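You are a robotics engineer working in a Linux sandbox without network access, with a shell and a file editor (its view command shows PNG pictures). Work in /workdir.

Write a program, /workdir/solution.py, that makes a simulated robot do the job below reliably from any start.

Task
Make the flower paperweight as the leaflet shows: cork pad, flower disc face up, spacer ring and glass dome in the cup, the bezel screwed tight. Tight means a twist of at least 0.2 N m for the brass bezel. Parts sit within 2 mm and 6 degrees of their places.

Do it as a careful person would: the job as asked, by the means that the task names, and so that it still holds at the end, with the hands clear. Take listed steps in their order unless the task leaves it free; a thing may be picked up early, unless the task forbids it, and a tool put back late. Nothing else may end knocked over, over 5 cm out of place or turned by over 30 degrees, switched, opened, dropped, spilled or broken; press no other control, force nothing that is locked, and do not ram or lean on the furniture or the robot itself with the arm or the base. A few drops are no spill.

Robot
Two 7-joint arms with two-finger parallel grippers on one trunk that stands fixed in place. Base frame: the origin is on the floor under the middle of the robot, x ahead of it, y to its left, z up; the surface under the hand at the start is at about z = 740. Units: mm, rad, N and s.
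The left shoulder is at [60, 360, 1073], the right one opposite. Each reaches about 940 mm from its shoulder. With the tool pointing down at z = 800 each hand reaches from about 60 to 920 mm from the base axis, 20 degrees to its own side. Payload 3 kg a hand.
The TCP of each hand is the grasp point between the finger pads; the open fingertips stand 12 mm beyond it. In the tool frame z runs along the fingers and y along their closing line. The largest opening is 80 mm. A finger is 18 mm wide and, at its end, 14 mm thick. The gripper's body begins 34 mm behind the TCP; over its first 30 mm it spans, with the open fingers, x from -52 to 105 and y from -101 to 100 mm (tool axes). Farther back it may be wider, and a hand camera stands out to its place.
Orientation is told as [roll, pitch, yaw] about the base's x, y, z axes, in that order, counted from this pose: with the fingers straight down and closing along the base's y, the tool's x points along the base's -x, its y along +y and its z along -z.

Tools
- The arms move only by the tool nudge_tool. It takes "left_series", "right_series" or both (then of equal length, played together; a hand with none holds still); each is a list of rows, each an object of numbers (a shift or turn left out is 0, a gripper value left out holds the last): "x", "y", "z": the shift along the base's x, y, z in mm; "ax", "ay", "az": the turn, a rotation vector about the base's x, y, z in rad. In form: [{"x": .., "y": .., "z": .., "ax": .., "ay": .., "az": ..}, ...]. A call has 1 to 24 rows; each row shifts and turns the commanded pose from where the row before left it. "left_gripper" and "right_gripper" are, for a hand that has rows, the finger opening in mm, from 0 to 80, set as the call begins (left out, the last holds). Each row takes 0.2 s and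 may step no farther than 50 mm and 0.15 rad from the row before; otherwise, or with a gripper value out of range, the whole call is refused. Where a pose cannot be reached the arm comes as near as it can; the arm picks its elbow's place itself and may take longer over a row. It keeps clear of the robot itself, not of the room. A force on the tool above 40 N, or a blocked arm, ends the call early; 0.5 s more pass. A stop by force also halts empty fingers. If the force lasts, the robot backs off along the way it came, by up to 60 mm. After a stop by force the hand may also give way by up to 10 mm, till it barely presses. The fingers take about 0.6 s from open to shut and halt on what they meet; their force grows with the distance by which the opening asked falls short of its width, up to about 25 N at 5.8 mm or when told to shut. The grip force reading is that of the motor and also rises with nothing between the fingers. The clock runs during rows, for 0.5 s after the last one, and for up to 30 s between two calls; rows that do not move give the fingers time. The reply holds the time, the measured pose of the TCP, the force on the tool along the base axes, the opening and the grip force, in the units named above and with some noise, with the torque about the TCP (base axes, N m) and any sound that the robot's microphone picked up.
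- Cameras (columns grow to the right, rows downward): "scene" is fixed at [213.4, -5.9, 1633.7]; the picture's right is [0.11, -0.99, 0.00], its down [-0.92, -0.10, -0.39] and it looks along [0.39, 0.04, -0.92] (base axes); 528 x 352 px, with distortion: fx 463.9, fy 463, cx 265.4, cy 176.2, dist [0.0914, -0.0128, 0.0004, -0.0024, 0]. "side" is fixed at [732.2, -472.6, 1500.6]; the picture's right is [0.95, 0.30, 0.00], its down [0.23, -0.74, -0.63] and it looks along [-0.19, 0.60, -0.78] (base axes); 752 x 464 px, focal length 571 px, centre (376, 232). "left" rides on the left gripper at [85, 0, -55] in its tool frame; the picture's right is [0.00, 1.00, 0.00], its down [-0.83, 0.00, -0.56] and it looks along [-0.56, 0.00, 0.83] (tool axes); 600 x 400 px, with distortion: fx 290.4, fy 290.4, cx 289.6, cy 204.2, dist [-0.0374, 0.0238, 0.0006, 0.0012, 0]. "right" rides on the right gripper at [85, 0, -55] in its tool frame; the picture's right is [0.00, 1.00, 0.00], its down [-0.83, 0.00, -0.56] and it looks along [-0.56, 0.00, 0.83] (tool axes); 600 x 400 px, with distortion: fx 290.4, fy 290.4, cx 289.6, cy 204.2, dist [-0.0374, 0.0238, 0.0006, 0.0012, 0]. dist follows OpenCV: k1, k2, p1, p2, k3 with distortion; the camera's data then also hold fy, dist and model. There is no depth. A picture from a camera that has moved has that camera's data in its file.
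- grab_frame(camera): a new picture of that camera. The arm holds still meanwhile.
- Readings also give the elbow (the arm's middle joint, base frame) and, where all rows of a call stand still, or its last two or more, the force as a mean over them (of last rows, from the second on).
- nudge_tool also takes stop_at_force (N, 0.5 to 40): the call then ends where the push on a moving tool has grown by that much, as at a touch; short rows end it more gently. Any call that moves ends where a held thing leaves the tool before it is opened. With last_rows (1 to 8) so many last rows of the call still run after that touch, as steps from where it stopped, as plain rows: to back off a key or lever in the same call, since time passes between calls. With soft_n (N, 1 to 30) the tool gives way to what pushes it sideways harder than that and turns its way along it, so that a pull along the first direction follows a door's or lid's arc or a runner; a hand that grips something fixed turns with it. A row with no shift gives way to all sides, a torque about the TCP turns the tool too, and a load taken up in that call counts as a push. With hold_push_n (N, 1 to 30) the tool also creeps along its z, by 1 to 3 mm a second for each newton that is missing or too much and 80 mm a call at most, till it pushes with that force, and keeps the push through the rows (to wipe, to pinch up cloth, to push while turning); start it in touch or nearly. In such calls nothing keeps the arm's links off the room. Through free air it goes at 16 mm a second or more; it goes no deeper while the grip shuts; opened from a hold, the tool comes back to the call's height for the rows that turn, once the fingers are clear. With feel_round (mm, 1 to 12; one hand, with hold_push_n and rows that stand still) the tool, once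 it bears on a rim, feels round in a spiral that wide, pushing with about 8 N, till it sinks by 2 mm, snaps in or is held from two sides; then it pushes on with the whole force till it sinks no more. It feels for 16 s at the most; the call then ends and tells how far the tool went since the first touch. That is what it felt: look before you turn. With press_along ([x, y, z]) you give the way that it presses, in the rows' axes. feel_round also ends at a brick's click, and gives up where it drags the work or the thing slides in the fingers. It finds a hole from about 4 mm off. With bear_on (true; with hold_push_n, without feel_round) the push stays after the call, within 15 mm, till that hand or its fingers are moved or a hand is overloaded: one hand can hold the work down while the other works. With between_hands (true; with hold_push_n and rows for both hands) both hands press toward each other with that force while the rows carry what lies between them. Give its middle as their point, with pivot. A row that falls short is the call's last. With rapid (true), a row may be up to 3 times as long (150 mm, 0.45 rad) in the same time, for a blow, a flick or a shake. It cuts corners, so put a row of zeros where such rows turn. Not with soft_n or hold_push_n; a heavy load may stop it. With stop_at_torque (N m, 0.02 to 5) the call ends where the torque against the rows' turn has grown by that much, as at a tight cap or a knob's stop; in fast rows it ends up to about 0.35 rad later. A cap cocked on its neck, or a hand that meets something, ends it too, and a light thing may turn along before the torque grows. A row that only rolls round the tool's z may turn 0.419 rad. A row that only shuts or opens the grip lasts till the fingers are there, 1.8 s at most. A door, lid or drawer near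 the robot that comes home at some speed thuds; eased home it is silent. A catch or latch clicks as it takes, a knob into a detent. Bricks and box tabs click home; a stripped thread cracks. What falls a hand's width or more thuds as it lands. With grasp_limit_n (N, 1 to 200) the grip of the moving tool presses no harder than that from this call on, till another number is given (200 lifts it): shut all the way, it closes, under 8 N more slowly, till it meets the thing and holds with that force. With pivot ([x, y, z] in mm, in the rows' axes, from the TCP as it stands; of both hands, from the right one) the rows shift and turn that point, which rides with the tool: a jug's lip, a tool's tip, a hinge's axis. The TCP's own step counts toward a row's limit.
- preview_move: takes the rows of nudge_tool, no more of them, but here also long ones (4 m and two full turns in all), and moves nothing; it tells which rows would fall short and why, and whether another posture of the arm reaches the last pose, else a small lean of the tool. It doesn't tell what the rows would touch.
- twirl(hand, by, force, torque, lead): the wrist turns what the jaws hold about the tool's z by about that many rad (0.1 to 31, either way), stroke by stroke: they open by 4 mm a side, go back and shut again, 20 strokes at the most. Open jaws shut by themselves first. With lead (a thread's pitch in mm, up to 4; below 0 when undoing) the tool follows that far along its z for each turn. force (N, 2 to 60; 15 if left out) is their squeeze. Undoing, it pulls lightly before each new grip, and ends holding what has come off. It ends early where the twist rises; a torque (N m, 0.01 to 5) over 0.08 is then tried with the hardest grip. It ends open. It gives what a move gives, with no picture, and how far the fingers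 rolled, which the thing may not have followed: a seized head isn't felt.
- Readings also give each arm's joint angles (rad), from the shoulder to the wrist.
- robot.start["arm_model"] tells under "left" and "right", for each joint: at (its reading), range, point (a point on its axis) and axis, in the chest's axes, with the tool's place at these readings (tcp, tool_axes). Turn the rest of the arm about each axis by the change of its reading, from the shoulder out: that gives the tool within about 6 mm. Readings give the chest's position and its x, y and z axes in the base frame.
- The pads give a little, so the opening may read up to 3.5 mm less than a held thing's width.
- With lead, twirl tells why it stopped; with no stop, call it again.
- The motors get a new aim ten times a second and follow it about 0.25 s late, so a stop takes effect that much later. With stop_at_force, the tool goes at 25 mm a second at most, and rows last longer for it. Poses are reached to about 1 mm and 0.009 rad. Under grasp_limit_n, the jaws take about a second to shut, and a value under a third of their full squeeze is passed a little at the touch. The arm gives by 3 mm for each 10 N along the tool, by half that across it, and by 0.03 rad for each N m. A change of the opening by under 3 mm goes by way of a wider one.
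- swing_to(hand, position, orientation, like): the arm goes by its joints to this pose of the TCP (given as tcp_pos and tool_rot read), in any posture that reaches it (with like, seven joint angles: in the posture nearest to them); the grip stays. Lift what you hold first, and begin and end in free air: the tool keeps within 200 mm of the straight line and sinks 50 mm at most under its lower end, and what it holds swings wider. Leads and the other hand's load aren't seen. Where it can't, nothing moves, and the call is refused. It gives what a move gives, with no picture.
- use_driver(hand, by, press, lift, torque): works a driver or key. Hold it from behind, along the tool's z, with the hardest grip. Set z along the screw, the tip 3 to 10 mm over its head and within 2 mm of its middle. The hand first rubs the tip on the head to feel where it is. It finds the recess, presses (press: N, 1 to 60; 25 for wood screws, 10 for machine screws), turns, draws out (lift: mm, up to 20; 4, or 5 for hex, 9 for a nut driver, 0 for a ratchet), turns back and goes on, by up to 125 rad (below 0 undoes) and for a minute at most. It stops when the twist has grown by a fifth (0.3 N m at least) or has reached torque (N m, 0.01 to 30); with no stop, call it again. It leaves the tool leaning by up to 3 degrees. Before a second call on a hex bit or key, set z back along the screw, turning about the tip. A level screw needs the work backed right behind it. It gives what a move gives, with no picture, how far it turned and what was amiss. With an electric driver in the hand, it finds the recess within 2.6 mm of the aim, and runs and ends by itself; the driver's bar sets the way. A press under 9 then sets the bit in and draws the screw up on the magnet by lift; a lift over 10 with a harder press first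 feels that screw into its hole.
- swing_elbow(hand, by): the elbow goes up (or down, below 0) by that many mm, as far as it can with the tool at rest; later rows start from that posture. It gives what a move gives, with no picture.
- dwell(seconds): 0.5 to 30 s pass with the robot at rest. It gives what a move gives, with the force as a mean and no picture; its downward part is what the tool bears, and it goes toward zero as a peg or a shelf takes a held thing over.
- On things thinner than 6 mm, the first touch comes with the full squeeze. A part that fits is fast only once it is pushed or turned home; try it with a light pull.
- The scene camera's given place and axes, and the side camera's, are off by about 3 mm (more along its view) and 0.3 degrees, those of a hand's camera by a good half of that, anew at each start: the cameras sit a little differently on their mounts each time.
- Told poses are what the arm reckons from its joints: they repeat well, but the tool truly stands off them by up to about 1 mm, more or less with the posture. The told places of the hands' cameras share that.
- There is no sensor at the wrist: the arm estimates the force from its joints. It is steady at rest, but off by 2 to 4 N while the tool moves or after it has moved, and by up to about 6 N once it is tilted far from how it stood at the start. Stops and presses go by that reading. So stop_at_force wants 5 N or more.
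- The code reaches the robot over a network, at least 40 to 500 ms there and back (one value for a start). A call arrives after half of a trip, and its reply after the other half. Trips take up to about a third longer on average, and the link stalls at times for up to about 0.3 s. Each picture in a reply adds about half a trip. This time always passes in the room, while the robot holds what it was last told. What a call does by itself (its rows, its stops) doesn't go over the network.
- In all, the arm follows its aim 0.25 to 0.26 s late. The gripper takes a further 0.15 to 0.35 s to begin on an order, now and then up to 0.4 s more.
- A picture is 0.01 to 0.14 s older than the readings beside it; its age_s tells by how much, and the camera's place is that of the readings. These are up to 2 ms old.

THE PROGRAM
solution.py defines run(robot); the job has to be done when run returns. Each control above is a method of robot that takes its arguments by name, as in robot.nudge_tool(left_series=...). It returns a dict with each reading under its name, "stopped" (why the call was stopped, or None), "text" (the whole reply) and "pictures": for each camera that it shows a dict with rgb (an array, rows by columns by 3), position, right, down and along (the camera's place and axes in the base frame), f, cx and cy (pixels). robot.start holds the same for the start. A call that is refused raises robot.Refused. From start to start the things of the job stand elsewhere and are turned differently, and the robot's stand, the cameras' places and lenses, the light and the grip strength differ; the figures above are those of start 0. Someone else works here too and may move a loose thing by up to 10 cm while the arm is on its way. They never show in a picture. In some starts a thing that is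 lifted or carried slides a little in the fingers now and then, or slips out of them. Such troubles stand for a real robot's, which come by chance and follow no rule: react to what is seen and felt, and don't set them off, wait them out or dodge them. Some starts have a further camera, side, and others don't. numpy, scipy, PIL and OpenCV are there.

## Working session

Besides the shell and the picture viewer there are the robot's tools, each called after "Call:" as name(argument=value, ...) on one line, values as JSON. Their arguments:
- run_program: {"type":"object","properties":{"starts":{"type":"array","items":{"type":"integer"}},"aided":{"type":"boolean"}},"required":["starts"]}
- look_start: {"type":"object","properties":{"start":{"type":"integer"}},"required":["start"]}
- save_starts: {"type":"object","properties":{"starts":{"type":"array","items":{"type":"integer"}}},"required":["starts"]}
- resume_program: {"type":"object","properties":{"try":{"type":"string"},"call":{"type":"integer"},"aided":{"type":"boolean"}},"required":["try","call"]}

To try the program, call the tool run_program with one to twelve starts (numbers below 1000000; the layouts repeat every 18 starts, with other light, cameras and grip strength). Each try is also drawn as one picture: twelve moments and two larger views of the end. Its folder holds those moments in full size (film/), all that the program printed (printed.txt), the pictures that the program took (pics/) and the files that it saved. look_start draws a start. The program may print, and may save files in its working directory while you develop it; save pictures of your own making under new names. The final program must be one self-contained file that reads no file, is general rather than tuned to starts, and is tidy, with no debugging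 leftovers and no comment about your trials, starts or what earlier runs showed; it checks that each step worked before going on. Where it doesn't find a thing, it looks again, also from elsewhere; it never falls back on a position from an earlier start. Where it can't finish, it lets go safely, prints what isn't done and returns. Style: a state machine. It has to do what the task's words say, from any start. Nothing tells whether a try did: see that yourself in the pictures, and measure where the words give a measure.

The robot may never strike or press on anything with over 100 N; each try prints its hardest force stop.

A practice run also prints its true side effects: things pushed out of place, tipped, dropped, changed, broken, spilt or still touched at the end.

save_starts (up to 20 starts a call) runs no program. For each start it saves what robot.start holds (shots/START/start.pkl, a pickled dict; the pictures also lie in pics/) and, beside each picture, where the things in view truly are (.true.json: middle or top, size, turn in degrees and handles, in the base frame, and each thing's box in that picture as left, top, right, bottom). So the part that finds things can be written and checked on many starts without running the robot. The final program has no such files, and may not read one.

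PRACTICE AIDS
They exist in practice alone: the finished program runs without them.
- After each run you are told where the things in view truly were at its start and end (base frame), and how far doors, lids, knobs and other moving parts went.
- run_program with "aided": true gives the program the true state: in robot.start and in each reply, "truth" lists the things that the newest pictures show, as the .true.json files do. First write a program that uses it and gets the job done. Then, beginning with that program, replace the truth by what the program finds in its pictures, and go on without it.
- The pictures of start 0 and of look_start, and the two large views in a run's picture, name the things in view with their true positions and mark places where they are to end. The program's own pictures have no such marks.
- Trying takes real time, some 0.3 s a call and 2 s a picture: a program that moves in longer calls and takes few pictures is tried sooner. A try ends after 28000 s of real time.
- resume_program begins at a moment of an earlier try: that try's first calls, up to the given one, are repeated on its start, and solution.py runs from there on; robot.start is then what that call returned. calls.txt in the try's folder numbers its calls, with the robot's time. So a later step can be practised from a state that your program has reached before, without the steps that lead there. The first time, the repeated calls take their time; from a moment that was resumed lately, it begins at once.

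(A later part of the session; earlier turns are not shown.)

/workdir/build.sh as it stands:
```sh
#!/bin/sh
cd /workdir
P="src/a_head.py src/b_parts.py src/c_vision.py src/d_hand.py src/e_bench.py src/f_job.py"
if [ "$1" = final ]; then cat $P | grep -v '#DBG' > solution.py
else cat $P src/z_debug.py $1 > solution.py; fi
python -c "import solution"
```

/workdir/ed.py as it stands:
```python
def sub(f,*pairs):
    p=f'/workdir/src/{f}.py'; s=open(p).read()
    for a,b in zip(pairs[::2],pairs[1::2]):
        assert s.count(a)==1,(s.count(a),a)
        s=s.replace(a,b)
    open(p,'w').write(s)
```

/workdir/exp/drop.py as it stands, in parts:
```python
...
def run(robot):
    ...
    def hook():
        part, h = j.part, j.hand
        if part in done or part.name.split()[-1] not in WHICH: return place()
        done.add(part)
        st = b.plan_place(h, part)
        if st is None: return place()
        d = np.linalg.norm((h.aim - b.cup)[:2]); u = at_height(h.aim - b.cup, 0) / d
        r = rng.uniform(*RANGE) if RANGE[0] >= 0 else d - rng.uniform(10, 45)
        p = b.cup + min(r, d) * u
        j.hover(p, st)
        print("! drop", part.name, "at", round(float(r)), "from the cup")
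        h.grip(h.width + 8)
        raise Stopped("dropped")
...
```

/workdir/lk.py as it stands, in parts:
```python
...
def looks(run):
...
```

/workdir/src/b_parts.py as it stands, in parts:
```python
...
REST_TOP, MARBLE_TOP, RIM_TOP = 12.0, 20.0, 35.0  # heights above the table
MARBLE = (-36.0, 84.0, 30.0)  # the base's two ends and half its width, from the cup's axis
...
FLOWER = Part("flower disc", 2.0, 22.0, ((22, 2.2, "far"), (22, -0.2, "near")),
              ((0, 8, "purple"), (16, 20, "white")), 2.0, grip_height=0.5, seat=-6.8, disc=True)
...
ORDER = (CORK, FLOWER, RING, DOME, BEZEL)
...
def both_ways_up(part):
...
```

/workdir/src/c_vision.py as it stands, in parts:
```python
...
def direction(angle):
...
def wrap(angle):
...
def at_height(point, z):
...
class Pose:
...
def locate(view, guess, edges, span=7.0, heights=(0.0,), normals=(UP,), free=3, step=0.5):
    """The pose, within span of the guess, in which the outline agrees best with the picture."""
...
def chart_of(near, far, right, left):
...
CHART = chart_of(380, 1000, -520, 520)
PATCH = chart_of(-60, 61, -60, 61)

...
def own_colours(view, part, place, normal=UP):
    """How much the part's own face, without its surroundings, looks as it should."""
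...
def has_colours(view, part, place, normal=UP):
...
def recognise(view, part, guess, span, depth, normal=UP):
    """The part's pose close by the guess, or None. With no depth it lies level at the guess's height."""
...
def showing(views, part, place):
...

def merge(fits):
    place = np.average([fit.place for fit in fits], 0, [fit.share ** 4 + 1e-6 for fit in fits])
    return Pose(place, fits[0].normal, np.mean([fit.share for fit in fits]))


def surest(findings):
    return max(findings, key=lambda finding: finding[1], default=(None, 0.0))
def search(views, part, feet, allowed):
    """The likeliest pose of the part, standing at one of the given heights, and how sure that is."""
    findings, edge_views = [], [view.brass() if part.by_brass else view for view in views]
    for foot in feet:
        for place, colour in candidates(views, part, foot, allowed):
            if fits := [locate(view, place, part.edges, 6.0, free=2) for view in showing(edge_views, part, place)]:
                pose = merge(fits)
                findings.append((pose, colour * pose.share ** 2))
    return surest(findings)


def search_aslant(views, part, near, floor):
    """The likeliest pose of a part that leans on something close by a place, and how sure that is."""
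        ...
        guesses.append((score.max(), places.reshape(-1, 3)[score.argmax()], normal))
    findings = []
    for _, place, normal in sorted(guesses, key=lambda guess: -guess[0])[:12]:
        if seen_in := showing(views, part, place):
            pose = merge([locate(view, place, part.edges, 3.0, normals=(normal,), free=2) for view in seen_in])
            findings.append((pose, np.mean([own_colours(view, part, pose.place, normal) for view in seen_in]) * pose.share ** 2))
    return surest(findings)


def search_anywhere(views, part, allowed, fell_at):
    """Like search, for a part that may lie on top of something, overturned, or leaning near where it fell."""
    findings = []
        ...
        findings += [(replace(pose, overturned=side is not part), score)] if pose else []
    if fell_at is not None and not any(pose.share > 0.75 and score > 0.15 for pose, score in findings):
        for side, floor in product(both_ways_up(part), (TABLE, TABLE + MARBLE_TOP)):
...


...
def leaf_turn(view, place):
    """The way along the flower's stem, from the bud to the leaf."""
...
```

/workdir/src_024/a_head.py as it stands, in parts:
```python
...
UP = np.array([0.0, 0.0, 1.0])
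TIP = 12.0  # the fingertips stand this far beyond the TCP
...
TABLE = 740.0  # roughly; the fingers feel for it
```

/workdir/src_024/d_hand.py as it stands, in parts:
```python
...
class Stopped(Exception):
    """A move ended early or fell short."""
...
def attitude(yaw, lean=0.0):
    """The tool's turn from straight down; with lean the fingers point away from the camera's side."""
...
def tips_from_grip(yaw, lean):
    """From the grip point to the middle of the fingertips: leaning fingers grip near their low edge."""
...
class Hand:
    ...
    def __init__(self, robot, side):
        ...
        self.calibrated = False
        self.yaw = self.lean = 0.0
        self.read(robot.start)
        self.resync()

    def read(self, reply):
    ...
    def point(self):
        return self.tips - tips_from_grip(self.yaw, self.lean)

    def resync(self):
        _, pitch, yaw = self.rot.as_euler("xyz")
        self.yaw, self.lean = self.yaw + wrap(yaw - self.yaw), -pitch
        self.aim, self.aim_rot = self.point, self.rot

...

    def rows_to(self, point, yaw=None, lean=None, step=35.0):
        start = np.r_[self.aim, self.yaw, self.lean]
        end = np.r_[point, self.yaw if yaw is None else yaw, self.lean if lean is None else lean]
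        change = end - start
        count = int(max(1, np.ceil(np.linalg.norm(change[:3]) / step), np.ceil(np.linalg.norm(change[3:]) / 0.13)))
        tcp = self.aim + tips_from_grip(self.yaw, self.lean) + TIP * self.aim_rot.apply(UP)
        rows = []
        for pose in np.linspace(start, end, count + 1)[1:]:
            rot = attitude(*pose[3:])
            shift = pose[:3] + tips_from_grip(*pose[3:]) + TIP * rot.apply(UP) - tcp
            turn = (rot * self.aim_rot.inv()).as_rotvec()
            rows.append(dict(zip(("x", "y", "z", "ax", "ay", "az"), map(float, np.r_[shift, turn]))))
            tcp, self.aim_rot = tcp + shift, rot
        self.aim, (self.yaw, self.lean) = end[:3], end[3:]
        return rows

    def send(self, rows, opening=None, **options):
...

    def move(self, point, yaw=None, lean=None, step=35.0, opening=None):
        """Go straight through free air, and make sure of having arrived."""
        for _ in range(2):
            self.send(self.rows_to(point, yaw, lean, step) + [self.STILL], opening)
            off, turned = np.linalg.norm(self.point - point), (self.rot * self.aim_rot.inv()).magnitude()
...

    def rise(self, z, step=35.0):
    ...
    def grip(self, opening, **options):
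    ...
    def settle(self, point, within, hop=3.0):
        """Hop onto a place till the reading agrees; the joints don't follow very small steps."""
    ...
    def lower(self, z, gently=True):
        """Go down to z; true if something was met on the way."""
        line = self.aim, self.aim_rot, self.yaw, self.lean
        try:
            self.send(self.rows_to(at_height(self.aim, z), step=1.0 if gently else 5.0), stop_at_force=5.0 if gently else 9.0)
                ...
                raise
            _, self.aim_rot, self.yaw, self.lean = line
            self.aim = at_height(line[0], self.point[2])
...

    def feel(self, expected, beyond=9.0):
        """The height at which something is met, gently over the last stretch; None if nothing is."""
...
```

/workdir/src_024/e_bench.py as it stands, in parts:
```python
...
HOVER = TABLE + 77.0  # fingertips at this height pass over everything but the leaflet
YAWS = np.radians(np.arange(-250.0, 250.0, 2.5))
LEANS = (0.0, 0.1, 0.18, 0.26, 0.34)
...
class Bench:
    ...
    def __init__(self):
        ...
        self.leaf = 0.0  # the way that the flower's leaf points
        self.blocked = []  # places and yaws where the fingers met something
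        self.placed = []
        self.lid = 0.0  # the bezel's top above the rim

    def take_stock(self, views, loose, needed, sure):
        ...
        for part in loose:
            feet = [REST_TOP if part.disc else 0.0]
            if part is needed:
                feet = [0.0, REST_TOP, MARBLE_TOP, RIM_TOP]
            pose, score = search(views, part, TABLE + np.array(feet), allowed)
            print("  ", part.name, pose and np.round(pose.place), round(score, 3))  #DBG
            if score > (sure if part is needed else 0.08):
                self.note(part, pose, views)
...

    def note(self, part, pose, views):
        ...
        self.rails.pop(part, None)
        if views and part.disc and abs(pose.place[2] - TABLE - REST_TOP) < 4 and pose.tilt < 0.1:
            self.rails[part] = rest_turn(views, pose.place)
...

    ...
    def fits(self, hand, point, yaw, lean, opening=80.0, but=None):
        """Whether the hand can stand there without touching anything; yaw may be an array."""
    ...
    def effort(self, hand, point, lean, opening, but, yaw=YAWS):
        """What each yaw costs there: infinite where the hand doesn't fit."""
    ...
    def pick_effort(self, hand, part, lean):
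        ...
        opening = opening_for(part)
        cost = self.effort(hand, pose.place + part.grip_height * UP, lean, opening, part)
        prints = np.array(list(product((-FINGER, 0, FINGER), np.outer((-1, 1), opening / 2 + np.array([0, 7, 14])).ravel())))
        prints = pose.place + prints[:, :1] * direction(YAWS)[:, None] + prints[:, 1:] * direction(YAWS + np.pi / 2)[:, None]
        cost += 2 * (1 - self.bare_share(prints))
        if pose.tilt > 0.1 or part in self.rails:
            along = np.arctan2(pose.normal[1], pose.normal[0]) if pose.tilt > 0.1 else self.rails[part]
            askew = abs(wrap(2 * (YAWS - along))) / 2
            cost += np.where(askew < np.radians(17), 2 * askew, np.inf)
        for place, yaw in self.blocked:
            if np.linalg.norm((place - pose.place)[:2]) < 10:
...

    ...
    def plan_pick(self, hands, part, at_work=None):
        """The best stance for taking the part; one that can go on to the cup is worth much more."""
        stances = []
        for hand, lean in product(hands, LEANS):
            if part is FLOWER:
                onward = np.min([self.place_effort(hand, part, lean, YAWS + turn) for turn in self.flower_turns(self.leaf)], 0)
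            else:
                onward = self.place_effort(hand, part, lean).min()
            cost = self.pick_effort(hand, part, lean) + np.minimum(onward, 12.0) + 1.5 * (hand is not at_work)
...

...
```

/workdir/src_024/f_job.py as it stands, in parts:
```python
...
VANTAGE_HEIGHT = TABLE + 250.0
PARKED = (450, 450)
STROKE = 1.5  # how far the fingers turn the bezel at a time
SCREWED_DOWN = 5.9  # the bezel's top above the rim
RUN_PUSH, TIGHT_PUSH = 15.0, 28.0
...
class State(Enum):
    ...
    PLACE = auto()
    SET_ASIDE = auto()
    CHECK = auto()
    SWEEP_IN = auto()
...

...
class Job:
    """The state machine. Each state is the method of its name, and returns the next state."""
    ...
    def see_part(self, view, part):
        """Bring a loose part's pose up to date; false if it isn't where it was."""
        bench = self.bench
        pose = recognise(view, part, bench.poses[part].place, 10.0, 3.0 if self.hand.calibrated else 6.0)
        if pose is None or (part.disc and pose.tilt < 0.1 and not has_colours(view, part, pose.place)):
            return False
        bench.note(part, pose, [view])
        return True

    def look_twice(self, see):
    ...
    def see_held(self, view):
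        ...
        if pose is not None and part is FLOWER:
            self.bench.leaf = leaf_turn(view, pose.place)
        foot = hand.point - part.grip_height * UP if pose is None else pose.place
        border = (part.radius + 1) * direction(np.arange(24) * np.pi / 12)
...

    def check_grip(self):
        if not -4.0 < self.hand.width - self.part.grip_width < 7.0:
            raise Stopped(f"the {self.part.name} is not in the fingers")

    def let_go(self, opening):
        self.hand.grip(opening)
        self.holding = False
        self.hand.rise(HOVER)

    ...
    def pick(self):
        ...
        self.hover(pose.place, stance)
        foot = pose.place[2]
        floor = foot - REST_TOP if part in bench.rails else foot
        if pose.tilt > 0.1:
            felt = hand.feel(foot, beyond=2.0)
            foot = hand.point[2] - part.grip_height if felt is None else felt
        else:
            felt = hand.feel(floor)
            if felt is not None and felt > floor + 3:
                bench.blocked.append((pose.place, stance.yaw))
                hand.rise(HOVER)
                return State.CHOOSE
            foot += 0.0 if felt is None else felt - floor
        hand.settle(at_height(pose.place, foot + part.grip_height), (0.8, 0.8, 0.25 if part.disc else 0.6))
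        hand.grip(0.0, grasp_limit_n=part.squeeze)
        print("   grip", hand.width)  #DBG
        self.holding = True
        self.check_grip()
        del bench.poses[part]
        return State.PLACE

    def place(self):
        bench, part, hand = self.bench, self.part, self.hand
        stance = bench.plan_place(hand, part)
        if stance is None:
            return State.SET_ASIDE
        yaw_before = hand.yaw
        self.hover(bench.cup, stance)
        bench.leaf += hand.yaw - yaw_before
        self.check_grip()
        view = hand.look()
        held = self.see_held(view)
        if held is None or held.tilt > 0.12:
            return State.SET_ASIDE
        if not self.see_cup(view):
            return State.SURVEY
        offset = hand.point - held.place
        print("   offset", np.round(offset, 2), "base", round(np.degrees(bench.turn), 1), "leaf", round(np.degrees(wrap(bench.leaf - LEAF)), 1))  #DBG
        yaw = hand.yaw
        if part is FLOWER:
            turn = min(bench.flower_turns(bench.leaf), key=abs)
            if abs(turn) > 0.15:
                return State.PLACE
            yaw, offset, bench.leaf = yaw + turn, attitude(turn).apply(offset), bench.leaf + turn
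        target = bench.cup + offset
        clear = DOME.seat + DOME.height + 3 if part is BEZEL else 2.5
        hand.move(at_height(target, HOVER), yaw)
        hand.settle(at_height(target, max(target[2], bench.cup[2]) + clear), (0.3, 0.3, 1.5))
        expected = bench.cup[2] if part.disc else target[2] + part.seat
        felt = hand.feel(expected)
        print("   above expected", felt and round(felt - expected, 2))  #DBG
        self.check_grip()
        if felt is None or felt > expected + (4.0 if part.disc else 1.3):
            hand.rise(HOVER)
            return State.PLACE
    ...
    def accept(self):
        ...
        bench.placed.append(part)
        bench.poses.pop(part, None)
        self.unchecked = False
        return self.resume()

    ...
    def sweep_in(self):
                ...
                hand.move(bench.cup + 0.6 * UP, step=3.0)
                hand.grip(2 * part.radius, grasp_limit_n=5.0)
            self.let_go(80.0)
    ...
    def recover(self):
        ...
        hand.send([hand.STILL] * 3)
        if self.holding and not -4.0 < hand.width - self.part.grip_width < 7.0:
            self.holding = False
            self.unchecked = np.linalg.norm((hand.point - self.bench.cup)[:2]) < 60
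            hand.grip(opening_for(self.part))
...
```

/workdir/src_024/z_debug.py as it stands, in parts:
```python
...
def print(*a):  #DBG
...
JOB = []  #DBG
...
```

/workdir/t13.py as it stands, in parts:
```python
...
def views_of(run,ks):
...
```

View /tmp/a.png

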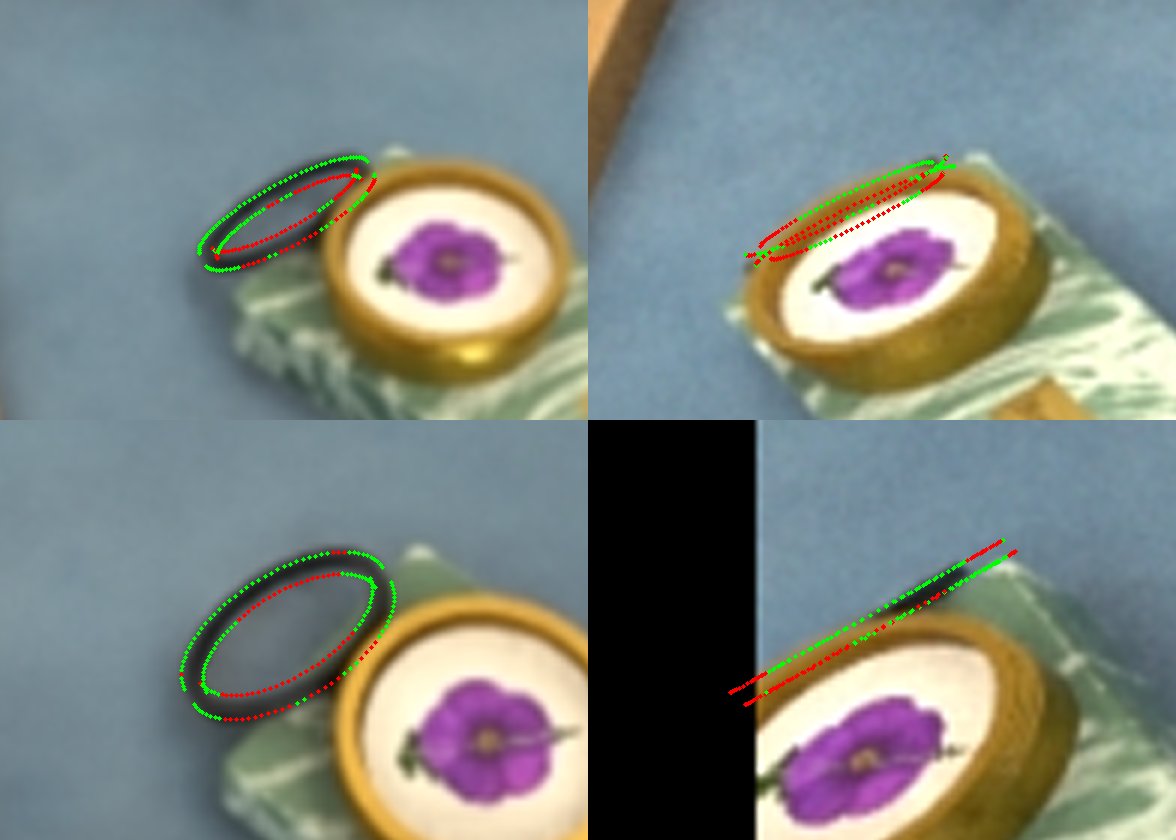

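```bash
cd /workdir && python - <<'E'
from ed import sub
sub('c_vision','''        if seen_in := showing(views, part, place):
            pose = merge([locate(view, place, part.edges, 3.0, normals=(normal,), free=2) for view in seen_in])
            findings.append((pose, np.mean([own_colours(view, part, pose.place, normal) for view in seen_in]) * pose.share ** 2))
''','''        facing = [view for view in showing(views, part, place) if normal @ (view.pos - place) > 0.35 * np.linalg.norm(view.pos - place)]
        if fits := [locate(view, place, part.edges, 3.0, normals=(normal,), free=5) for view in facing]:
            scores = [own_colours(view, part, fit.place, fit.normal) * fit.share ** 2 for view, fit in zip(facing, fits)]
            findings.append((Pose(place, normal, np.mean([fit.share for fit in fits])), np.sum(scores) / max(len(fits), 2)))
''',
'''def merge(fits):
    place = np.average([fit.place for fit in fits], 0, [fit.share ** 4 + 1e-6 for fit in fits])
    return Pose(place, fits[0].normal, np.mean([fit.share for fit in fits]))


''','',
'''                pose = merge(fits)
                findings.append((pose, colour * pose.share ** 2))
''','''                shares = np.array([fit.share for fit in fits])
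                place = np.average([fit.place for fit in fits], 0, shares ** 4 + 1e-6)
                findings.append((Pose(place, UP, shares.mean()), colour * shares.mean() ** 2))
''',
'''pose.share > 0.75 and score > 0.15''','''pose.share > 0.7 and score > 0.15''')

sub('d_hand','''        self.yaw = self.lean = 0.0
        self.read(robot.start)''','''        self.yaw = self.lean = 0.0
        self.tipped = np.zeros(3)  # a turn on top of yaw and lean, for pointing sideways
        self.read(robot.start)''',
'''        return self.tips - tips_from_grip(self.yaw, self.lean)

    def resync(self):
        _, pitch, yaw = self.rot.as_euler("xyz")
        self.yaw, self.lean = self.yaw + wrap(yaw - self.yaw), -pitch
''','''        return self.tips - Rot.from_rotvec(self.tipped).apply(tips_from_grip(self.yaw, self.lean))

    def resync(self):
        _, pitch, yaw = self.rot.as_euler("xyz")
        self.yaw, self.lean = self.yaw + wrap(yaw - self.yaw), -pitch
        self.tipped = (self.rot * attitude(self.yaw, self.lean).inv()).as_rotvec()
''',
'''    def rows_to(self, point, yaw=None, lean=None, step=35.0):
        start = np.r_[self.aim, self.yaw, self.lean]
        end = np.r_[point, self.yaw if yaw is None else yaw, self.lean if lean is None else lean]
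        change = end - start
        count = int(max(1, np.ceil(np.linalg.norm(change[:3]) / step), np.ceil(np.linalg.norm(change[3:]) / 0.13)))
        tcp = self.aim + tips_from_grip(self.yaw, self.lean) + TIP * self.aim_rot.apply(UP)
        rows = []
        for pose in np.linspace(start, end, count + 1)[1:]:
            rot = attitude(*pose[3:])
            shift = pose[:3] + tips_from_grip(*pose[3:]) + TIP * rot.apply(UP) - tcp
            turn = (rot * self.aim_rot.inv()).as_rotvec()
            rows.append(dict(zip(("x", "y", "z", "ax", "ay", "az"), map(float, np.r_[shift, turn]))))
            tcp, self.aim_rot = tcp + shift, rot
        self.aim, (self.yaw, self.lean) = end[:3], end[3:]
        return rows
''','''    def rows_to(self, point, yaw=None, lean=None, step=35.0, tip=0.0):
        """The rows that lead straight to a pose; tip turns all of it about the base's x."""
        start = np.r_[self.aim, self.yaw, self.lean, self.tipped]
        end = np.r_[point, self.yaw if yaw is None else yaw, self.lean if lean is None else lean, tip, 0, 0]
        length, turn, tipping = map(np.linalg.norm, np.split(end - start, (3, 5)))
        poses = np.linspace(start, end, 1 + int(max(1, np.ceil(length / step), np.ceil((turn + tipping) / 0.13))))
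        tipped = Rot.from_rotvec(poses[:, 5:])
        rots = tipped * Rot.concatenate([attitude(*pose[3:5]) for pose in poses])
        tcps = poses[:, :3] + tipped.apply([tips_from_grip(*pose[3:5]) for pose in poses]) + TIP * rots.apply(UP)
        self.aim, (self.yaw, self.lean), self.tipped, self.aim_rot = end[:3], end[3:5], end[5:], rots[-1]
        steps = np.hstack([np.diff(tcps, axis=0), (rots[1:] * rots[:-1].inv()).as_rotvec()])
        return [dict(zip(("x", "y", "z", "ax", "ay", "az"), row)) for row in steps.tolist()]
''',
'''    def move(self, point, yaw=None, lean=None, step=35.0, opening=None):''','''    def move(self, point, yaw=None, lean=None, step=35.0, opening=None, tip=0.0):''',
'''self.rows_to(point, yaw, lean, step) + [self.STILL], opening)''','''self.rows_to(point, yaw, lean, step, tip) + [self.STILL], opening)''',
'''        line = self.aim, self.aim_rot, self.yaw, self.lean
''','''        line = self.aim, self.aim_rot, self.yaw, self.lean, self.tipped
''',
'''            _, self.aim_rot, self.yaw, self.lean = line''','''            _, self.aim_rot, self.yaw, self.lean, self.tipped = line''')

sub('e_bench','''        self.blocked = []  # places and yaws where the fingers met something
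''','''        self.blocked = []  # places and yaws where the fingers met something
        self.fell_at = None  # where the part whose turn it is last left the fingers
''',
'''            feet = [REST_TOP if part.disc else 0.0]
            if part is needed:
                feet = [0.0, REST_TOP, MARBLE_TOP, RIM_TOP]
            pose, score = search(views, part, TABLE + np.array(feet), allowed)
''','''            if part is needed:
                pose, score = search_anywhere(views, part, allowed, self.fell_at)
            else:
                pose, score = search(views, part, [TABLE + REST_TOP * part.disc], allowed)
''',
'''abs(pose.place[2] - TABLE - REST_TOP) < 4 and pose.tilt < 0.1:''','''abs(pose.place[2] - TABLE - REST_TOP) < 4 and not pose.leans:''',
'''        cost = self.effort(hand, pose.place + part.grip_height * UP, lean, opening, part)
''','''        point = pose.place + part.grip_height * UP
        if pose.leans:  # the fingers feel their way down past what it leans on
            point = at_height(point + 6 * direction(pose.downhill), max(point[2], TABLE + MARBLE_TOP))
        cost = self.effort(hand, point, lean, opening, part)
''',
'''        prints = pose.place + prints''','''        prints = point + prints''',
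'''        if pose.tilt > 0.1 or part in self.rails:
            along = np.arctan2(pose.normal[1], pose.normal[0]) if pose.tilt > 0.1 else self.rails[part]
            askew = abs(wrap(2 * (YAWS - along))) / 2
            cost += np.where(askew < np.radians(17), 2 * askew, np.inf)
''','''        if pose.leans:  # best with the camera on the side that it faces
            askew = abs(wrap(2 * (YAWS - pose.downhill))) / 2
            cost += np.where(askew < np.radians(17), 10 * askew + 20 * lean + 8 * (np.cos(YAWS - pose.downhill) > 0), np.inf)
        elif part in self.rails:
            askew = abs(wrap(2 * (YAWS - self.rails[part]))) / 2
            cost += np.where(askew < np.radians(17), 2 * askew, np.inf)
''',
'''        stances = []
        for hand, lean in product(hands, LEANS):
            if part is FLOWER:
''','''        stances = []
        for hand, lean in product(hands, LEANS):
            if self.poses[part].leans or self.poses[part].overturned:
                onward = 0.0
            elif part is FLOWER:
''')

sub('f_job','''PARKED = (450, 450)
''','''PARKED = (450, 450)
MEETING = np.array([520.0, 0.0, TABLE + 240.0])  # where one hand passes a part to the other
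''',
'''    SET_ASIDE = auto()
''','''    TURN_OVER = auto()
    SET_ASIDE = auto()
''',
'''        bench = self.bench
        pose = recognise(view, part, bench.poses[part].place, 10.0, 3.0 if self.hand.calibrated else 6.0)
        if pose is None or (part.disc and pose.tilt < 0.1 and not has_colours(view, part, pose.place)):
            return False
        bench.note(part, pose, [view])
        return True
''','''        known, poses = self.bench.poses[part], []
        for side in both_ways_up(part):
            pose = recognise(view, side, known.place, 10.0, 3.0 if self.hand.calibrated and not known.leans else 6.0, known.normal)
            if pose and (not part.disc or has_colours(view, side, pose.place, pose.normal)):
                poses.append(replace(pose, overturned=side is not part))
        if poses:
            self.bench.note(part, max(poses, key=lambda pose: pose.share), [view])
        return bool(poses)
''',
'''            self.bench.leaf = leaf_turn(view, pose.place)
        foot''','''            pose.overturned = not has_colours(view, part, pose.place, pose.normal)
            self.bench.leaf = leaf_turn(view, pose.place)
        foot''',
'''        self.hand.grip(opening)
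        self.holding = False
''','''        self.hand.grip(opening)
        self.holding, self.bench.fell_at = False, self.hand.point
''',
'''        foot = pose.place[2]
        floor = foot - REST_TOP if part in bench.rails else foot
        if pose.tilt > 0.1:
            felt = hand.feel(foot, beyond=2.0)
            foot = hand.point[2] - part.grip_height if felt is None else felt
        else:
            felt = hand.feel(floor)
            if felt is not None and felt > floor + 3:
                bench.blocked.append((pose.place, stance.yaw))
                hand.rise(HOVER)
                return State.CHOOSE
            foot += 0.0 if felt is None else felt - floor
        hand.settle(at_height(pose.place, foot + part.grip_height), (0.8, 0.8, 0.25 if part.disc else 0.6))
        hand.grip(0.0, grasp_limit_n=part.squeeze)
''','''        floor = pose.place[2] - REST_TOP * (part in bench.rails)
        felt = None if pose.leans else hand.feel(floor, beyond=9.0 if floor < TABLE + 6 else 4.0)
        if pose.leans:
            self.reach_past_prop(pose)
        elif felt is not None and felt > floor + 3:
            bench.blocked.append((pose.place, stance.yaw))
            hand.rise(HOVER)
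            return State.CHOOSE
        elif felt is not None:
            hand.settle(pose.place + (felt - floor + part.grip_height) * UP, (0.8, 0.8, 0.25 if part.disc else 0.6))
        hand.grip(0.0, grasp_limit_n=part.squeeze)
''',
'''        del bench.poses[part]
        return State.PLACE
''','''        del bench.poses[part]
        if felt is None:
            return State.SET_ASIDE
        return State.TURN_OVER if pose.overturned else State.PLACE

    def turn_over(self):
        """Pass the part between two hands that point at each other, so that it ends the other way up."""
        part, giver = self.part, self.hand
        taker = next(hand for hand in self.hands if hand is not giver)
        leans = {giver: giver.lean, taker: 0.0}

        def face(hand, gap, tipped=True, step=35.0):
            hand.move(MEETING + [0.0, hand.sign * gap, 0.0], np.pi / 4, leans[hand], step, tip=-hand.sign * np.pi / 2 * tipped)

        giver.rise(MEETING[2])
        taker.grip(80.0)
        try:
            for hand in (giver, taker):
                face(hand, 200.0, tipped=False)
                face(hand, 200.0)
            face(giver, 0.0)
            self.check_grip()
            face(taker, 30.0)
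            face(taker, 2 * part.grip_height - part.height - 5.0, step=8.0)
            taker.grip(0.0, grasp_limit_n=part.squeeze)
            if self.grips(taker):
                giver.grip(80.0)
                self.hand = taker
            else:
                taker.grip(80.0)
        finally:
            for tipped, hand in product((True, False), (taker, giver)):
                if np.linalg.norm(hand.tipped) > 0.1:
                    face(hand, 200.0, tipped)
        return State.SET_ASIDE
''',
'''    def check_grip(self):
        if not -4.0 < self.hand.width - self.part.grip_width < 7.0:
            raise Stopped(f"the {self.part.name} is not in the fingers")
''','''    def grips(self, hand):
        return -4.0 < hand.width - self.part.grip_width < 7.0

    def check_grip(self):
        if not self.grips(self.hand):
            raise Stopped(f"the {self.part.name} is not in the fingers")

    def reach_past_prop(self, pose):
        """Bring the fingertips below the middle of a leaning part, edging downhill till they clear what it leans on."""
        hand, depth = self.hand, max(pose.place[2] - 5.0, TABLE + 2.0)
        for shift in (3.0, 6.0, 9.0):
            hand.move(at_height(pose.place + shift * direction(pose.downhill), min(hand.aim[2] + 4, HOVER)), step=3.0)
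            if hand.feel(depth, beyond=0.0) is None:
                return
            hand.move(hand.aim + UP)
''',
'''        if held is None or held.tilt > 0.12:''','''        if held is None or held.tilt > 0.12 or held.overturned:''',
'''        if self.holding and not -4.0 < hand.width - self.part.grip_width < 7.0:
            self.holding = False
''','''        if self.holding and not self.grips(hand):
            self.holding, self.bench.fell_at = False, hand.point
''',
'''        bench.poses.pop(part, None)
        self.unchecked = False
''','''        bench.poses.pop(part, None)
        self.unchecked, bench.fell_at = False, None
''',
'''                hand.grip(2 * part.radius, grasp_limit_n=5.0)''','''                hand.grip(2 * part.radius - 8, grasp_limit_n=5.0)''')
E
./build.sh && python t14.py 2>&1 | head -10
```

```text
024_start21 spacer ring (713, 97, 754) [713.  96. 750.] 28 60 False 0.99 0.626 43
024_start22 cork pad (761, 49, 757) [763.  46. 756.] 48 60 False 0.89 0.759 18
024_start23 flower disc (609, 40, 754) [611.  41. 756.] 48 75 False 1.0 0.705 37
024_start26 spacer ring (740, 165, 755) [742. 166. 752.] 34 45 False 0.87 0.342 32
024_start31 flower disc (592, -7, 754) [594.  -6. 752.] 34 75 False 0.89 0.519 31
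024_start25 flower disc (570, 135, 750) [572. 136. 750.] 28 -105 False 1.0 0.831 34
024_start25 cork pad (607, 66, 752) [611.  67. 748.] 21 120 False 0.95 0.895 16
019_start23 flower disc (573, 152, 749) [575. 153. 750.] 28 -150 False 1.0 0.422 31
024_start27 flower disc (611, 70, 741) [611.  69. 740.] 0 0 True 0.99 0.994 2
024_start33 flower disc (644, -112, 741) [ 644. -113.  740.] 0 0 True 0.94 0.737 3
```

```bash
cd /workdir && python - <<'E'
from ed import sub
sub('c_vision','''    findings = []
    for _, place, normal in sorted(guesses, key=lambda guess: -guess[0])[:12]:
        facing''','''    findings, tried = [], []
    for _, place, normal in sorted(guesses, key=lambda guess: -guess[0])[:40]:
        if any(np.linalg.norm(place - other) < 8 for other in tried):
            continue
        tried.append(place)
        facing''',
'''    findings = []
    for side in both_ways_up(part):
        pose, score = search(views, side, TABLE + np.array([0.0, REST_TOP, MARBLE_TOP, RIM_TOP]), allowed)
        findings += [(replace(pose, overturned=side is not part), score)] if pose else []
    if fell_at is not None and not any(pose.share > 0.7 and score > 0.15 for pose, score in findings):
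        for side, floor in product(both_ways_up(part), (TABLE, TABLE + MARBLE_TOP)):
            pose, score = search_aslant(views, side, fell_at, floor)
            findings += [(replace(pose, overturned=side is not part), score)] if pose else []
    return surest(findings)
''','''    floors, findings = TABLE + np.array([0.0, MARBLE_TOP, REST_TOP, RIM_TOP]), []
    for leans_from, side in product([None] if fell_at is None else [None, *floors[:2]], both_ways_up(part)):
        pose, score = search(views, side, floors, allowed) if leans_from is None else search_aslant(views, side, fell_at, leans_from)
        if pose:
            findings.append((replace(pose, overturned=side is not part), score))
            if pose.share > 0.7 and score > 0.15:
                break
    return surest(findings)
''',
'PATCH = chart_of(-60, 61, -60, 61)','PATCH = chart_of(-80, 81, -80, 81)')
sub('f_job','''            self.holding, self.bench.fell_at = False, hand.point
            self.unchecked''','''            self.holding, self.bench.fell_at = False, hand.point
            print("   fell at", np.round(hand.point), hand.width)  #DBG
            self.unchecked''')
E
sed -i 's/h.grip(h.width + 8)/h.grip(h.width + 14)/' exp/drop.py
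./build.sh && python t14.py 2>&1 | head -10
cat > t16.py <<'E'
from t13 import *
import glob
# the flower's colours while held, and the parts' at the pick
for r in sorted(glob.glob('runs/02[24]_*')):
    run=r[5:]; out=[]
    for l in looks(run):
        if l['state']=='PLACE' and l['placed']==1:
            v,=views_of(run,[l['k']]); p=recognise(v,FLOWER,l['point']-.5*UP,6,3)
            out.append(p and round(float(own_colours(v,FLOWER,p.place,p.normal)),2))
    print(run,out)
E
python t16.py | grep -v "  see"
```

```text
024_start21 spacer ring (713, 97, 754) [711.  96. 752.] 34 60 False 0.99 0.626 36
024_start22 cork pad (761, 49, 757) [763.  46. 756.] 48 60 False 0.89 0.759 15
024_start23 flower disc (609, 40, 754) [609.  45. 759.] 62 90 False 1.0 0.704 17
024_start26 spacer ring (740, 165, 755) [742. 166. 755.] 41 60 False 0.95 0.272 33
024_start31 flower disc (592, -7, 754) [594.  -8. 755.] 41 60 False 1.0 0.372 16
024_start25 flower disc (570, 135, 750) [572. 136. 748.] 21 -75 False 1.0 0.831 18
024_start25 cork pad (607, 66, 752) [609.  67. 750.] 28 120 False 0.94 0.879 15
019_start23 flower disc (573, 152, 749) [573. 153. 748.] 21 -135 False 1.0 0.422 17
024_start27 flower disc (611, 70, 741) [611.  69. 740.] 0 0 True 0.99 0.994 4
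024_start33 flower disc (644, -112, 741) [ 644. -113.  740.] 0 0 True 0.94 0.737 4
022_start36 [0.69]
022_start37 [0.64]
022_start39 [0.31]
022_start40 [0.48]
022_start42 [None, 0.47]
022_start44 [0.58]
022_start46 [0.52]
022_start47 [0.7]
022_start49 [0.42]
022_start50 [0.52]
022_start51 [0.35, 0.34]
022_start52 []
024_start20 [None]
024_start21 [None, 0.19, 0.3]
024_start22 []
024_start23 [0.0]
024_start25 [0.63]
024_start26 [None, 0.63]
024_start27 []
024_start30 [None, 0.0, 0.11]
024_start31 []
024_start33 [None]
```

```bash
cd /workdir && python - <<'E'
from ed import sub
sub('c_vision','place - other) < 8 for','place - other) < 15 for')
E
for s in 21 22 23 26 27 31 33; do echo $s $(python lk.py 024_start$s | awk '$4=="SURVEY"{if(p!="SURVEY")last=$0} {p=$4} END{print last}') ; grep -h "mount" runs/024_start$s/log.txt | tr '\n' ' '; echo; done
cat > exp/r1.py <<'E'
def run(robot):
    """Go on from any moment: find out what is in the cup from the table of cases."""
    robot.start.setdefault("arm_model", {s: {"point": [[60, y, 0]]} for s, y in (("left", 360), ("right", -360))})
    j = Job(robot); JOB.append(j); b = j.bench
    t = robot.start["t"]
    placed, fell = min(CASES, key=lambda c: abs(c[0] - t))[1:]
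    b.placed = list(ORDER[:placed]); b.fell_at = np.array(fell, float)
    accept = j.accept
    def once():
        accept(); return State.DONE
    j.accept = once
    j.run()
    print("! time", robot.dwell(seconds=0.5)["t"])
E
for s in 21 22 23 26 27 30 31 33 20; do tail -1 runs/024_start$s/calls.txt; done
```

```text
21 75 294 340_right.png SURVEY 2 False [688.8 53.4 775.2] 0.0 0.0 0.0
   mount [ 1.380e+00 -2.100e-01 -1.200e+00  6.908e+02  5.268e+01]    mount [-4.1000e-01 -1.2300e+00 -2.2400e+00  6.9263e+02  5.4440e+01] 
22 19 69 087_left.png SURVEY 0 False [ 7.687e+02 -2.000e-01 7.755e+02] 0.0 0.0 0.0
   mount [3.0000e-02 1.3400e+00 2.4700e+00 7.6848e+02 1.8100e+00]    mount [-6.0000e-02 -7.4000e-01 -3.0600e+00  7.6895e+02  1.0000e-01] 
23 25 125 155_left.png SURVEY 1 False [626.9 -3.3 775. ] 0.0 0.0 0.0
   mount [-1.0200e+00  3.9000e-01 -3.5500e+00  6.2619e+02 -1.9800e+00]    mount [-1.3800e+00 -2.4000e-01  2.0600e+00  6.2682e+02 -2.7600e+00] 
26 24 128 156_left.png SURVEY 2 False [712.1 132.9 775.2] 0.0 0.0 0.0
   mount [ -0.8    1.33  -1.27 712.15 132.78] 
27 21 117 143_left.png SURVEY 1 False [648.5 26.2 775.1] 0.0 0.0 0.0
   mount [3.300e-01 2.330e+00 2.600e-01 6.486e+02 2.631e+01]    mount [ -0.72   0.68   1.73 650.14  24.43] 
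31 25 121 151_left.png SURVEY 1 False [594.2 -58.7 775.7] 0.0 0.0 0.0
   mount [ 5.0000e-01 -6.6000e-01  3.9000e-01  5.9342e+02 -5.6530e+01]    mount [ 5.3000e-01  1.1300e+00  2.3000e-01  5.9444e+02 -5.8750e+01] 
33 28 145 176_right.png SURVEY 1 False [ 667.4 -177.3 775.2] 0.0 0.0 0.0
   mount [-5.0000e-02 -1.8000e-01 -6.0000e-02  6.6700e+02 -1.7756e+02]    mount [   0.87   -1.23   -2.88  666.16 -176.63] 
308 634.9 s dwell
86 185.4 s dwell
134 291.2 s dwell
137 241.3 s dwell
134 267.0 s dwell
344 653.8 s dwell
130 269.0 s dwell
162 315.6 s dwell
352 698.5 s dwell
```

```bash
cd /workdir && cat >> exp/r1.py <<'E'
CASES = [(634.9, 2, (725, 90, 780)), (185.4, 0, (765, 50, 780)), (291.2, 1, (610, 37, 780)), (241.3, 2, (725, 150, 780)), (267.0, 1, (635, 50, 780)),
         (269.0, 1, (580, -20, 780)), (315.6, 1, (660, -145, 780))]
E
./build.sh exp/r1.py
```

```text
(no output)
```

Call:
resume_program(try="024_start27", call=134)

```text
start 27: the program ran to its end; ended at 464 s after 98 calls; force stops 0; side effects: none; picture: runs/025_start27/film.png
truly, at the start (base frame, mm): marble base middle [633.0, 8.0, 757.0], turned -133.0 degrees; cork pad middle [647.0, 174.0, 754.0], turned -88.0 degrees; flower disc middle [572.0, 171.0, 753.0], turned -88.0 degrees; spacer ring middle [722.0, 176.0, 753.0], turned -88.0 degrees; glass dome middle [748.0, -139.0, 755.0], turned -77.0 degrees; brass bezel middle [579.0, -184.0, 746.0], turned -72.0 degrees; disc rest middle [647.0, 174.0, 746.0], turned -88.0 degrees; letter t block middle [680.0, -320.0, 752.0], turned -93.0 degrees; letter n block middle [610.0, -385.0, 752.0], turned -92.0 degrees; letter h block middle [685.0, -385.0, 752.0], turned -86.0 degrees; leaflet middle [894.0, 10.0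, 873.0], turned -90.0 degrees; fern block middle [756.0, -355.0, 752.0], turned -88.0 degrees
truly, at the end (base frame, mm): marble base middle [633.0, 8.0, 757.0], turned -133.0 degrees; cork pad middle [650.0, 25.0, 765.0], turned -88.0 degrees; flower disc middle [650.0, 26.0, 769.0], turned -133.0 degrees; spacer ring middle [722.0, 176.0, 753.0], turned -88.0 degrees; glass dome middle [748.0, -139.0, 755.0], turned -77.0 degrees; brass bezel middle [579.0, -184.0, 746.0], turned -72.0 degrees; letter n block middle [610.0, -385.0, 752.0], turned -92.0 degrees; letter h block middle [685.0, -385.0, 752.0], turned -86.0 degrees; letter t block middle [680.0, -320.0, 752.0], turned -93.0 degrees; type chase middle [700.0, -530.0, 747.0], turned -90.0 degrees; fern block middle [756.0, -355.0, 752.0], turned -88.0 degrees; disc rest middle [647.0, 174.0, 746.0], turned -88.0 degrees
The paperweight is assembled; its bezel is down on its seat and withstands a twist of 0.28 N m.
! time 464.2
```

```bash
cd /workdir; grep -v "look " runs/025_start27/log.txt | cut -c1-120 | tail -42; ls runs/025_start27/film
```

```text
CHOOSE flower disc right
PICK flower disc right
   see flower disc 0.92 [612.   68.3 739.7] 0.0
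   see flower disc 0.92 [612.   68.3 739.7] 0.0
   stance 1.83 0.0 0.4 621
   felt [611.69  69.7  760.3 ] [ 0.7  0.  -0.6]
CHOOSE flower disc right
PICK flower disc right
   see flower disc 0.99 [612.   68.5 739.6] 0.0
   see flower disc 0.99 [612.   68.5 739.6] 0.0
   stance -0.52 0.0 0.4 621
   felt [612.24  69.58 740.4 ] [ 0.4 -1.1 -0.1]
   settle 1 [-0.41  0.61 -0.1 ] [-0.002 -0.003  0.002]
   grip 43.0
TURN_OVER flower disc right
SET_ASIDE flower disc left
   see flower disc 0.5 [723.7  92.2 819. ] 0.0
   felt [719.26  89.17 740.2 ] [ 1.5 -0.3  2. ]
CHOOSE flower disc left
PICK flower disc left
   see flower disc 0.94 [719.5  90.  738.2] 0.0
   see flower disc 0.94 [719.5  90.  738.2] 0.0
   stance -0.31 0.0 0.9 635
   felt [718.57  88.85 740.3 ] [ 1.  -1.2  0.1]
   settle 2 [-0.44  0.03 -0.1 ] [ 0.006  0.002 -0.004]
   grip 42.8
PLACE flower disc left
   see flower disc 0.97 [648.1  22.7 816.4] 0.0
   see cup 0.95 [648.9  26.  775.2] 0.0
   offset [ 1.54 -0.07  0.32] base -134.0 leaf -134.6
   settle 4 [0.13 0.19 0.15] [-0.008 -0.003 -0.007]
   felt [650.64  25.8  775.2 ] [ 1.3 -0.7  1. ]
   above expected -0.03
CHECK flower disc left
   see cup 0.97 [648.8  25.8 775.6] 0.0
   felt [648.74  24.1  770.9 ] [0.8 0.5 0.1]
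   above seat 0.11
ORIENT flower disc left
   see cup 0.96 [648.9  25.8 775.6] 0.0
   leaf off -0.5
The paperweight is assembled; its bezel is down on its seat and withstands a twist of 0.28 N m.
! time 464.2
00_0s.png
01_28s.png
02_46s.png
03_72s.png
04_110s.png
05_130s.png
06_163s.png
07_198s.png
08_263s.png
09_335s.png
10_396s.png
11_464s.png
```

View /workdir/runs/025_start27/film.png

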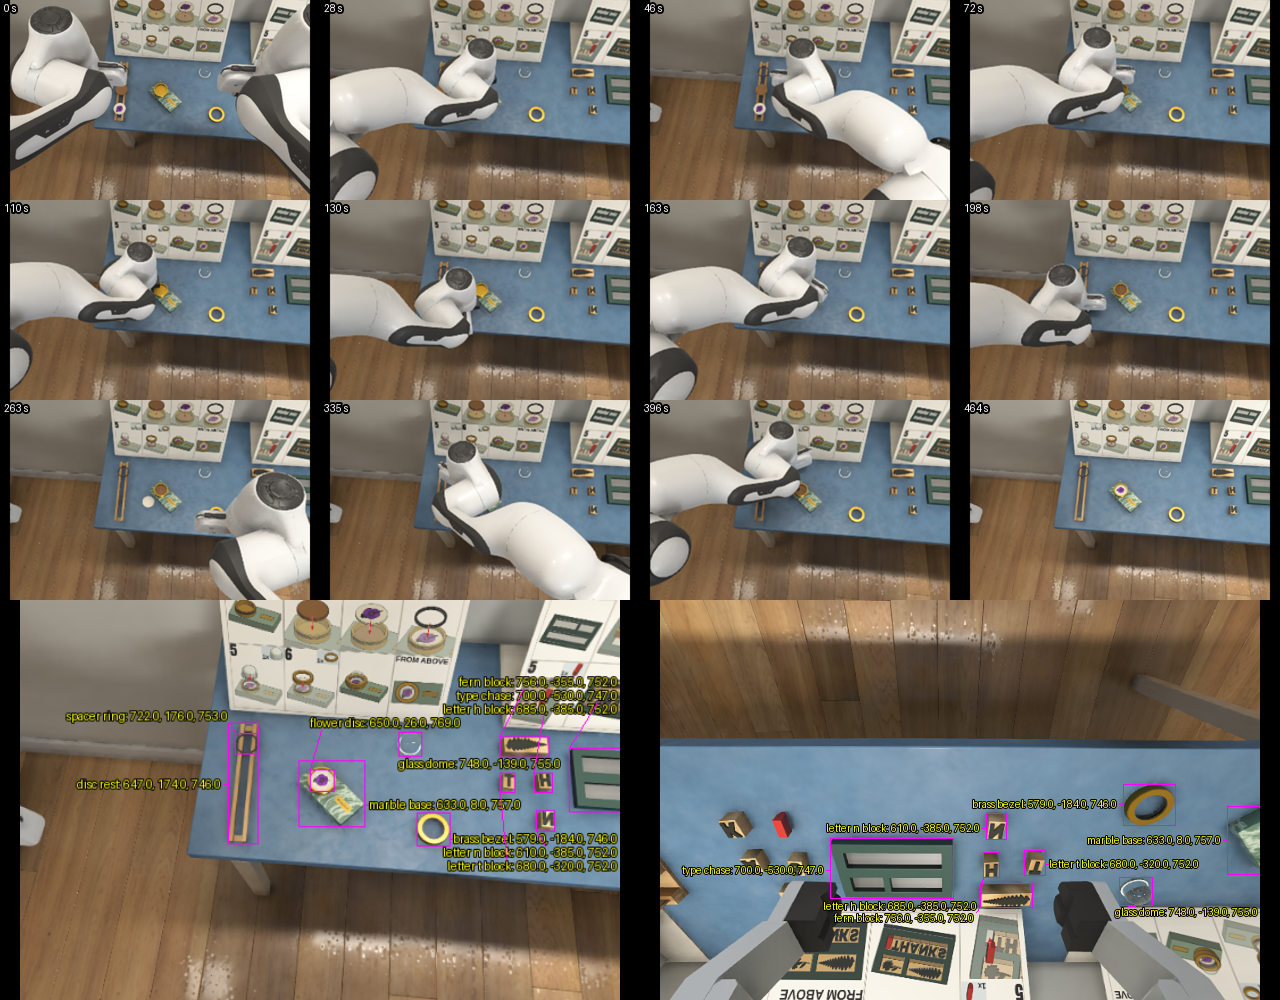

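```bash
cd /workdir && python - <<'E'
from ed import sub
sub('e_bench','''            for along in (-4.0, 24.0, 52.0):
                yield self.cup + along * direction(self.turn) + (MARBLE_TOP - RIM_TOP) * UP, 34.0
''','''            for along, across in product(np.linspace(MARBLE[0] + 10, MARBLE[1] - 10, 6), (10 - MARBLE[2], 0.0, MARBLE[2] - 10)):
                yield self.cup + attitude(self.turn).apply([along, across, MARBLE_TOP - RIM_TOP]), 13.0
''')
E
cat exp/drop.py > exp/d2.py; echo 'SEED=2; WHICH=("dome","bezel"); RANGE=(0,75); STOP_EARLY=True' >> exp/d2.py; ./build.sh exp/d2.py; python t9.py 2>&1 | tail -5
```

```text
(no output)
```

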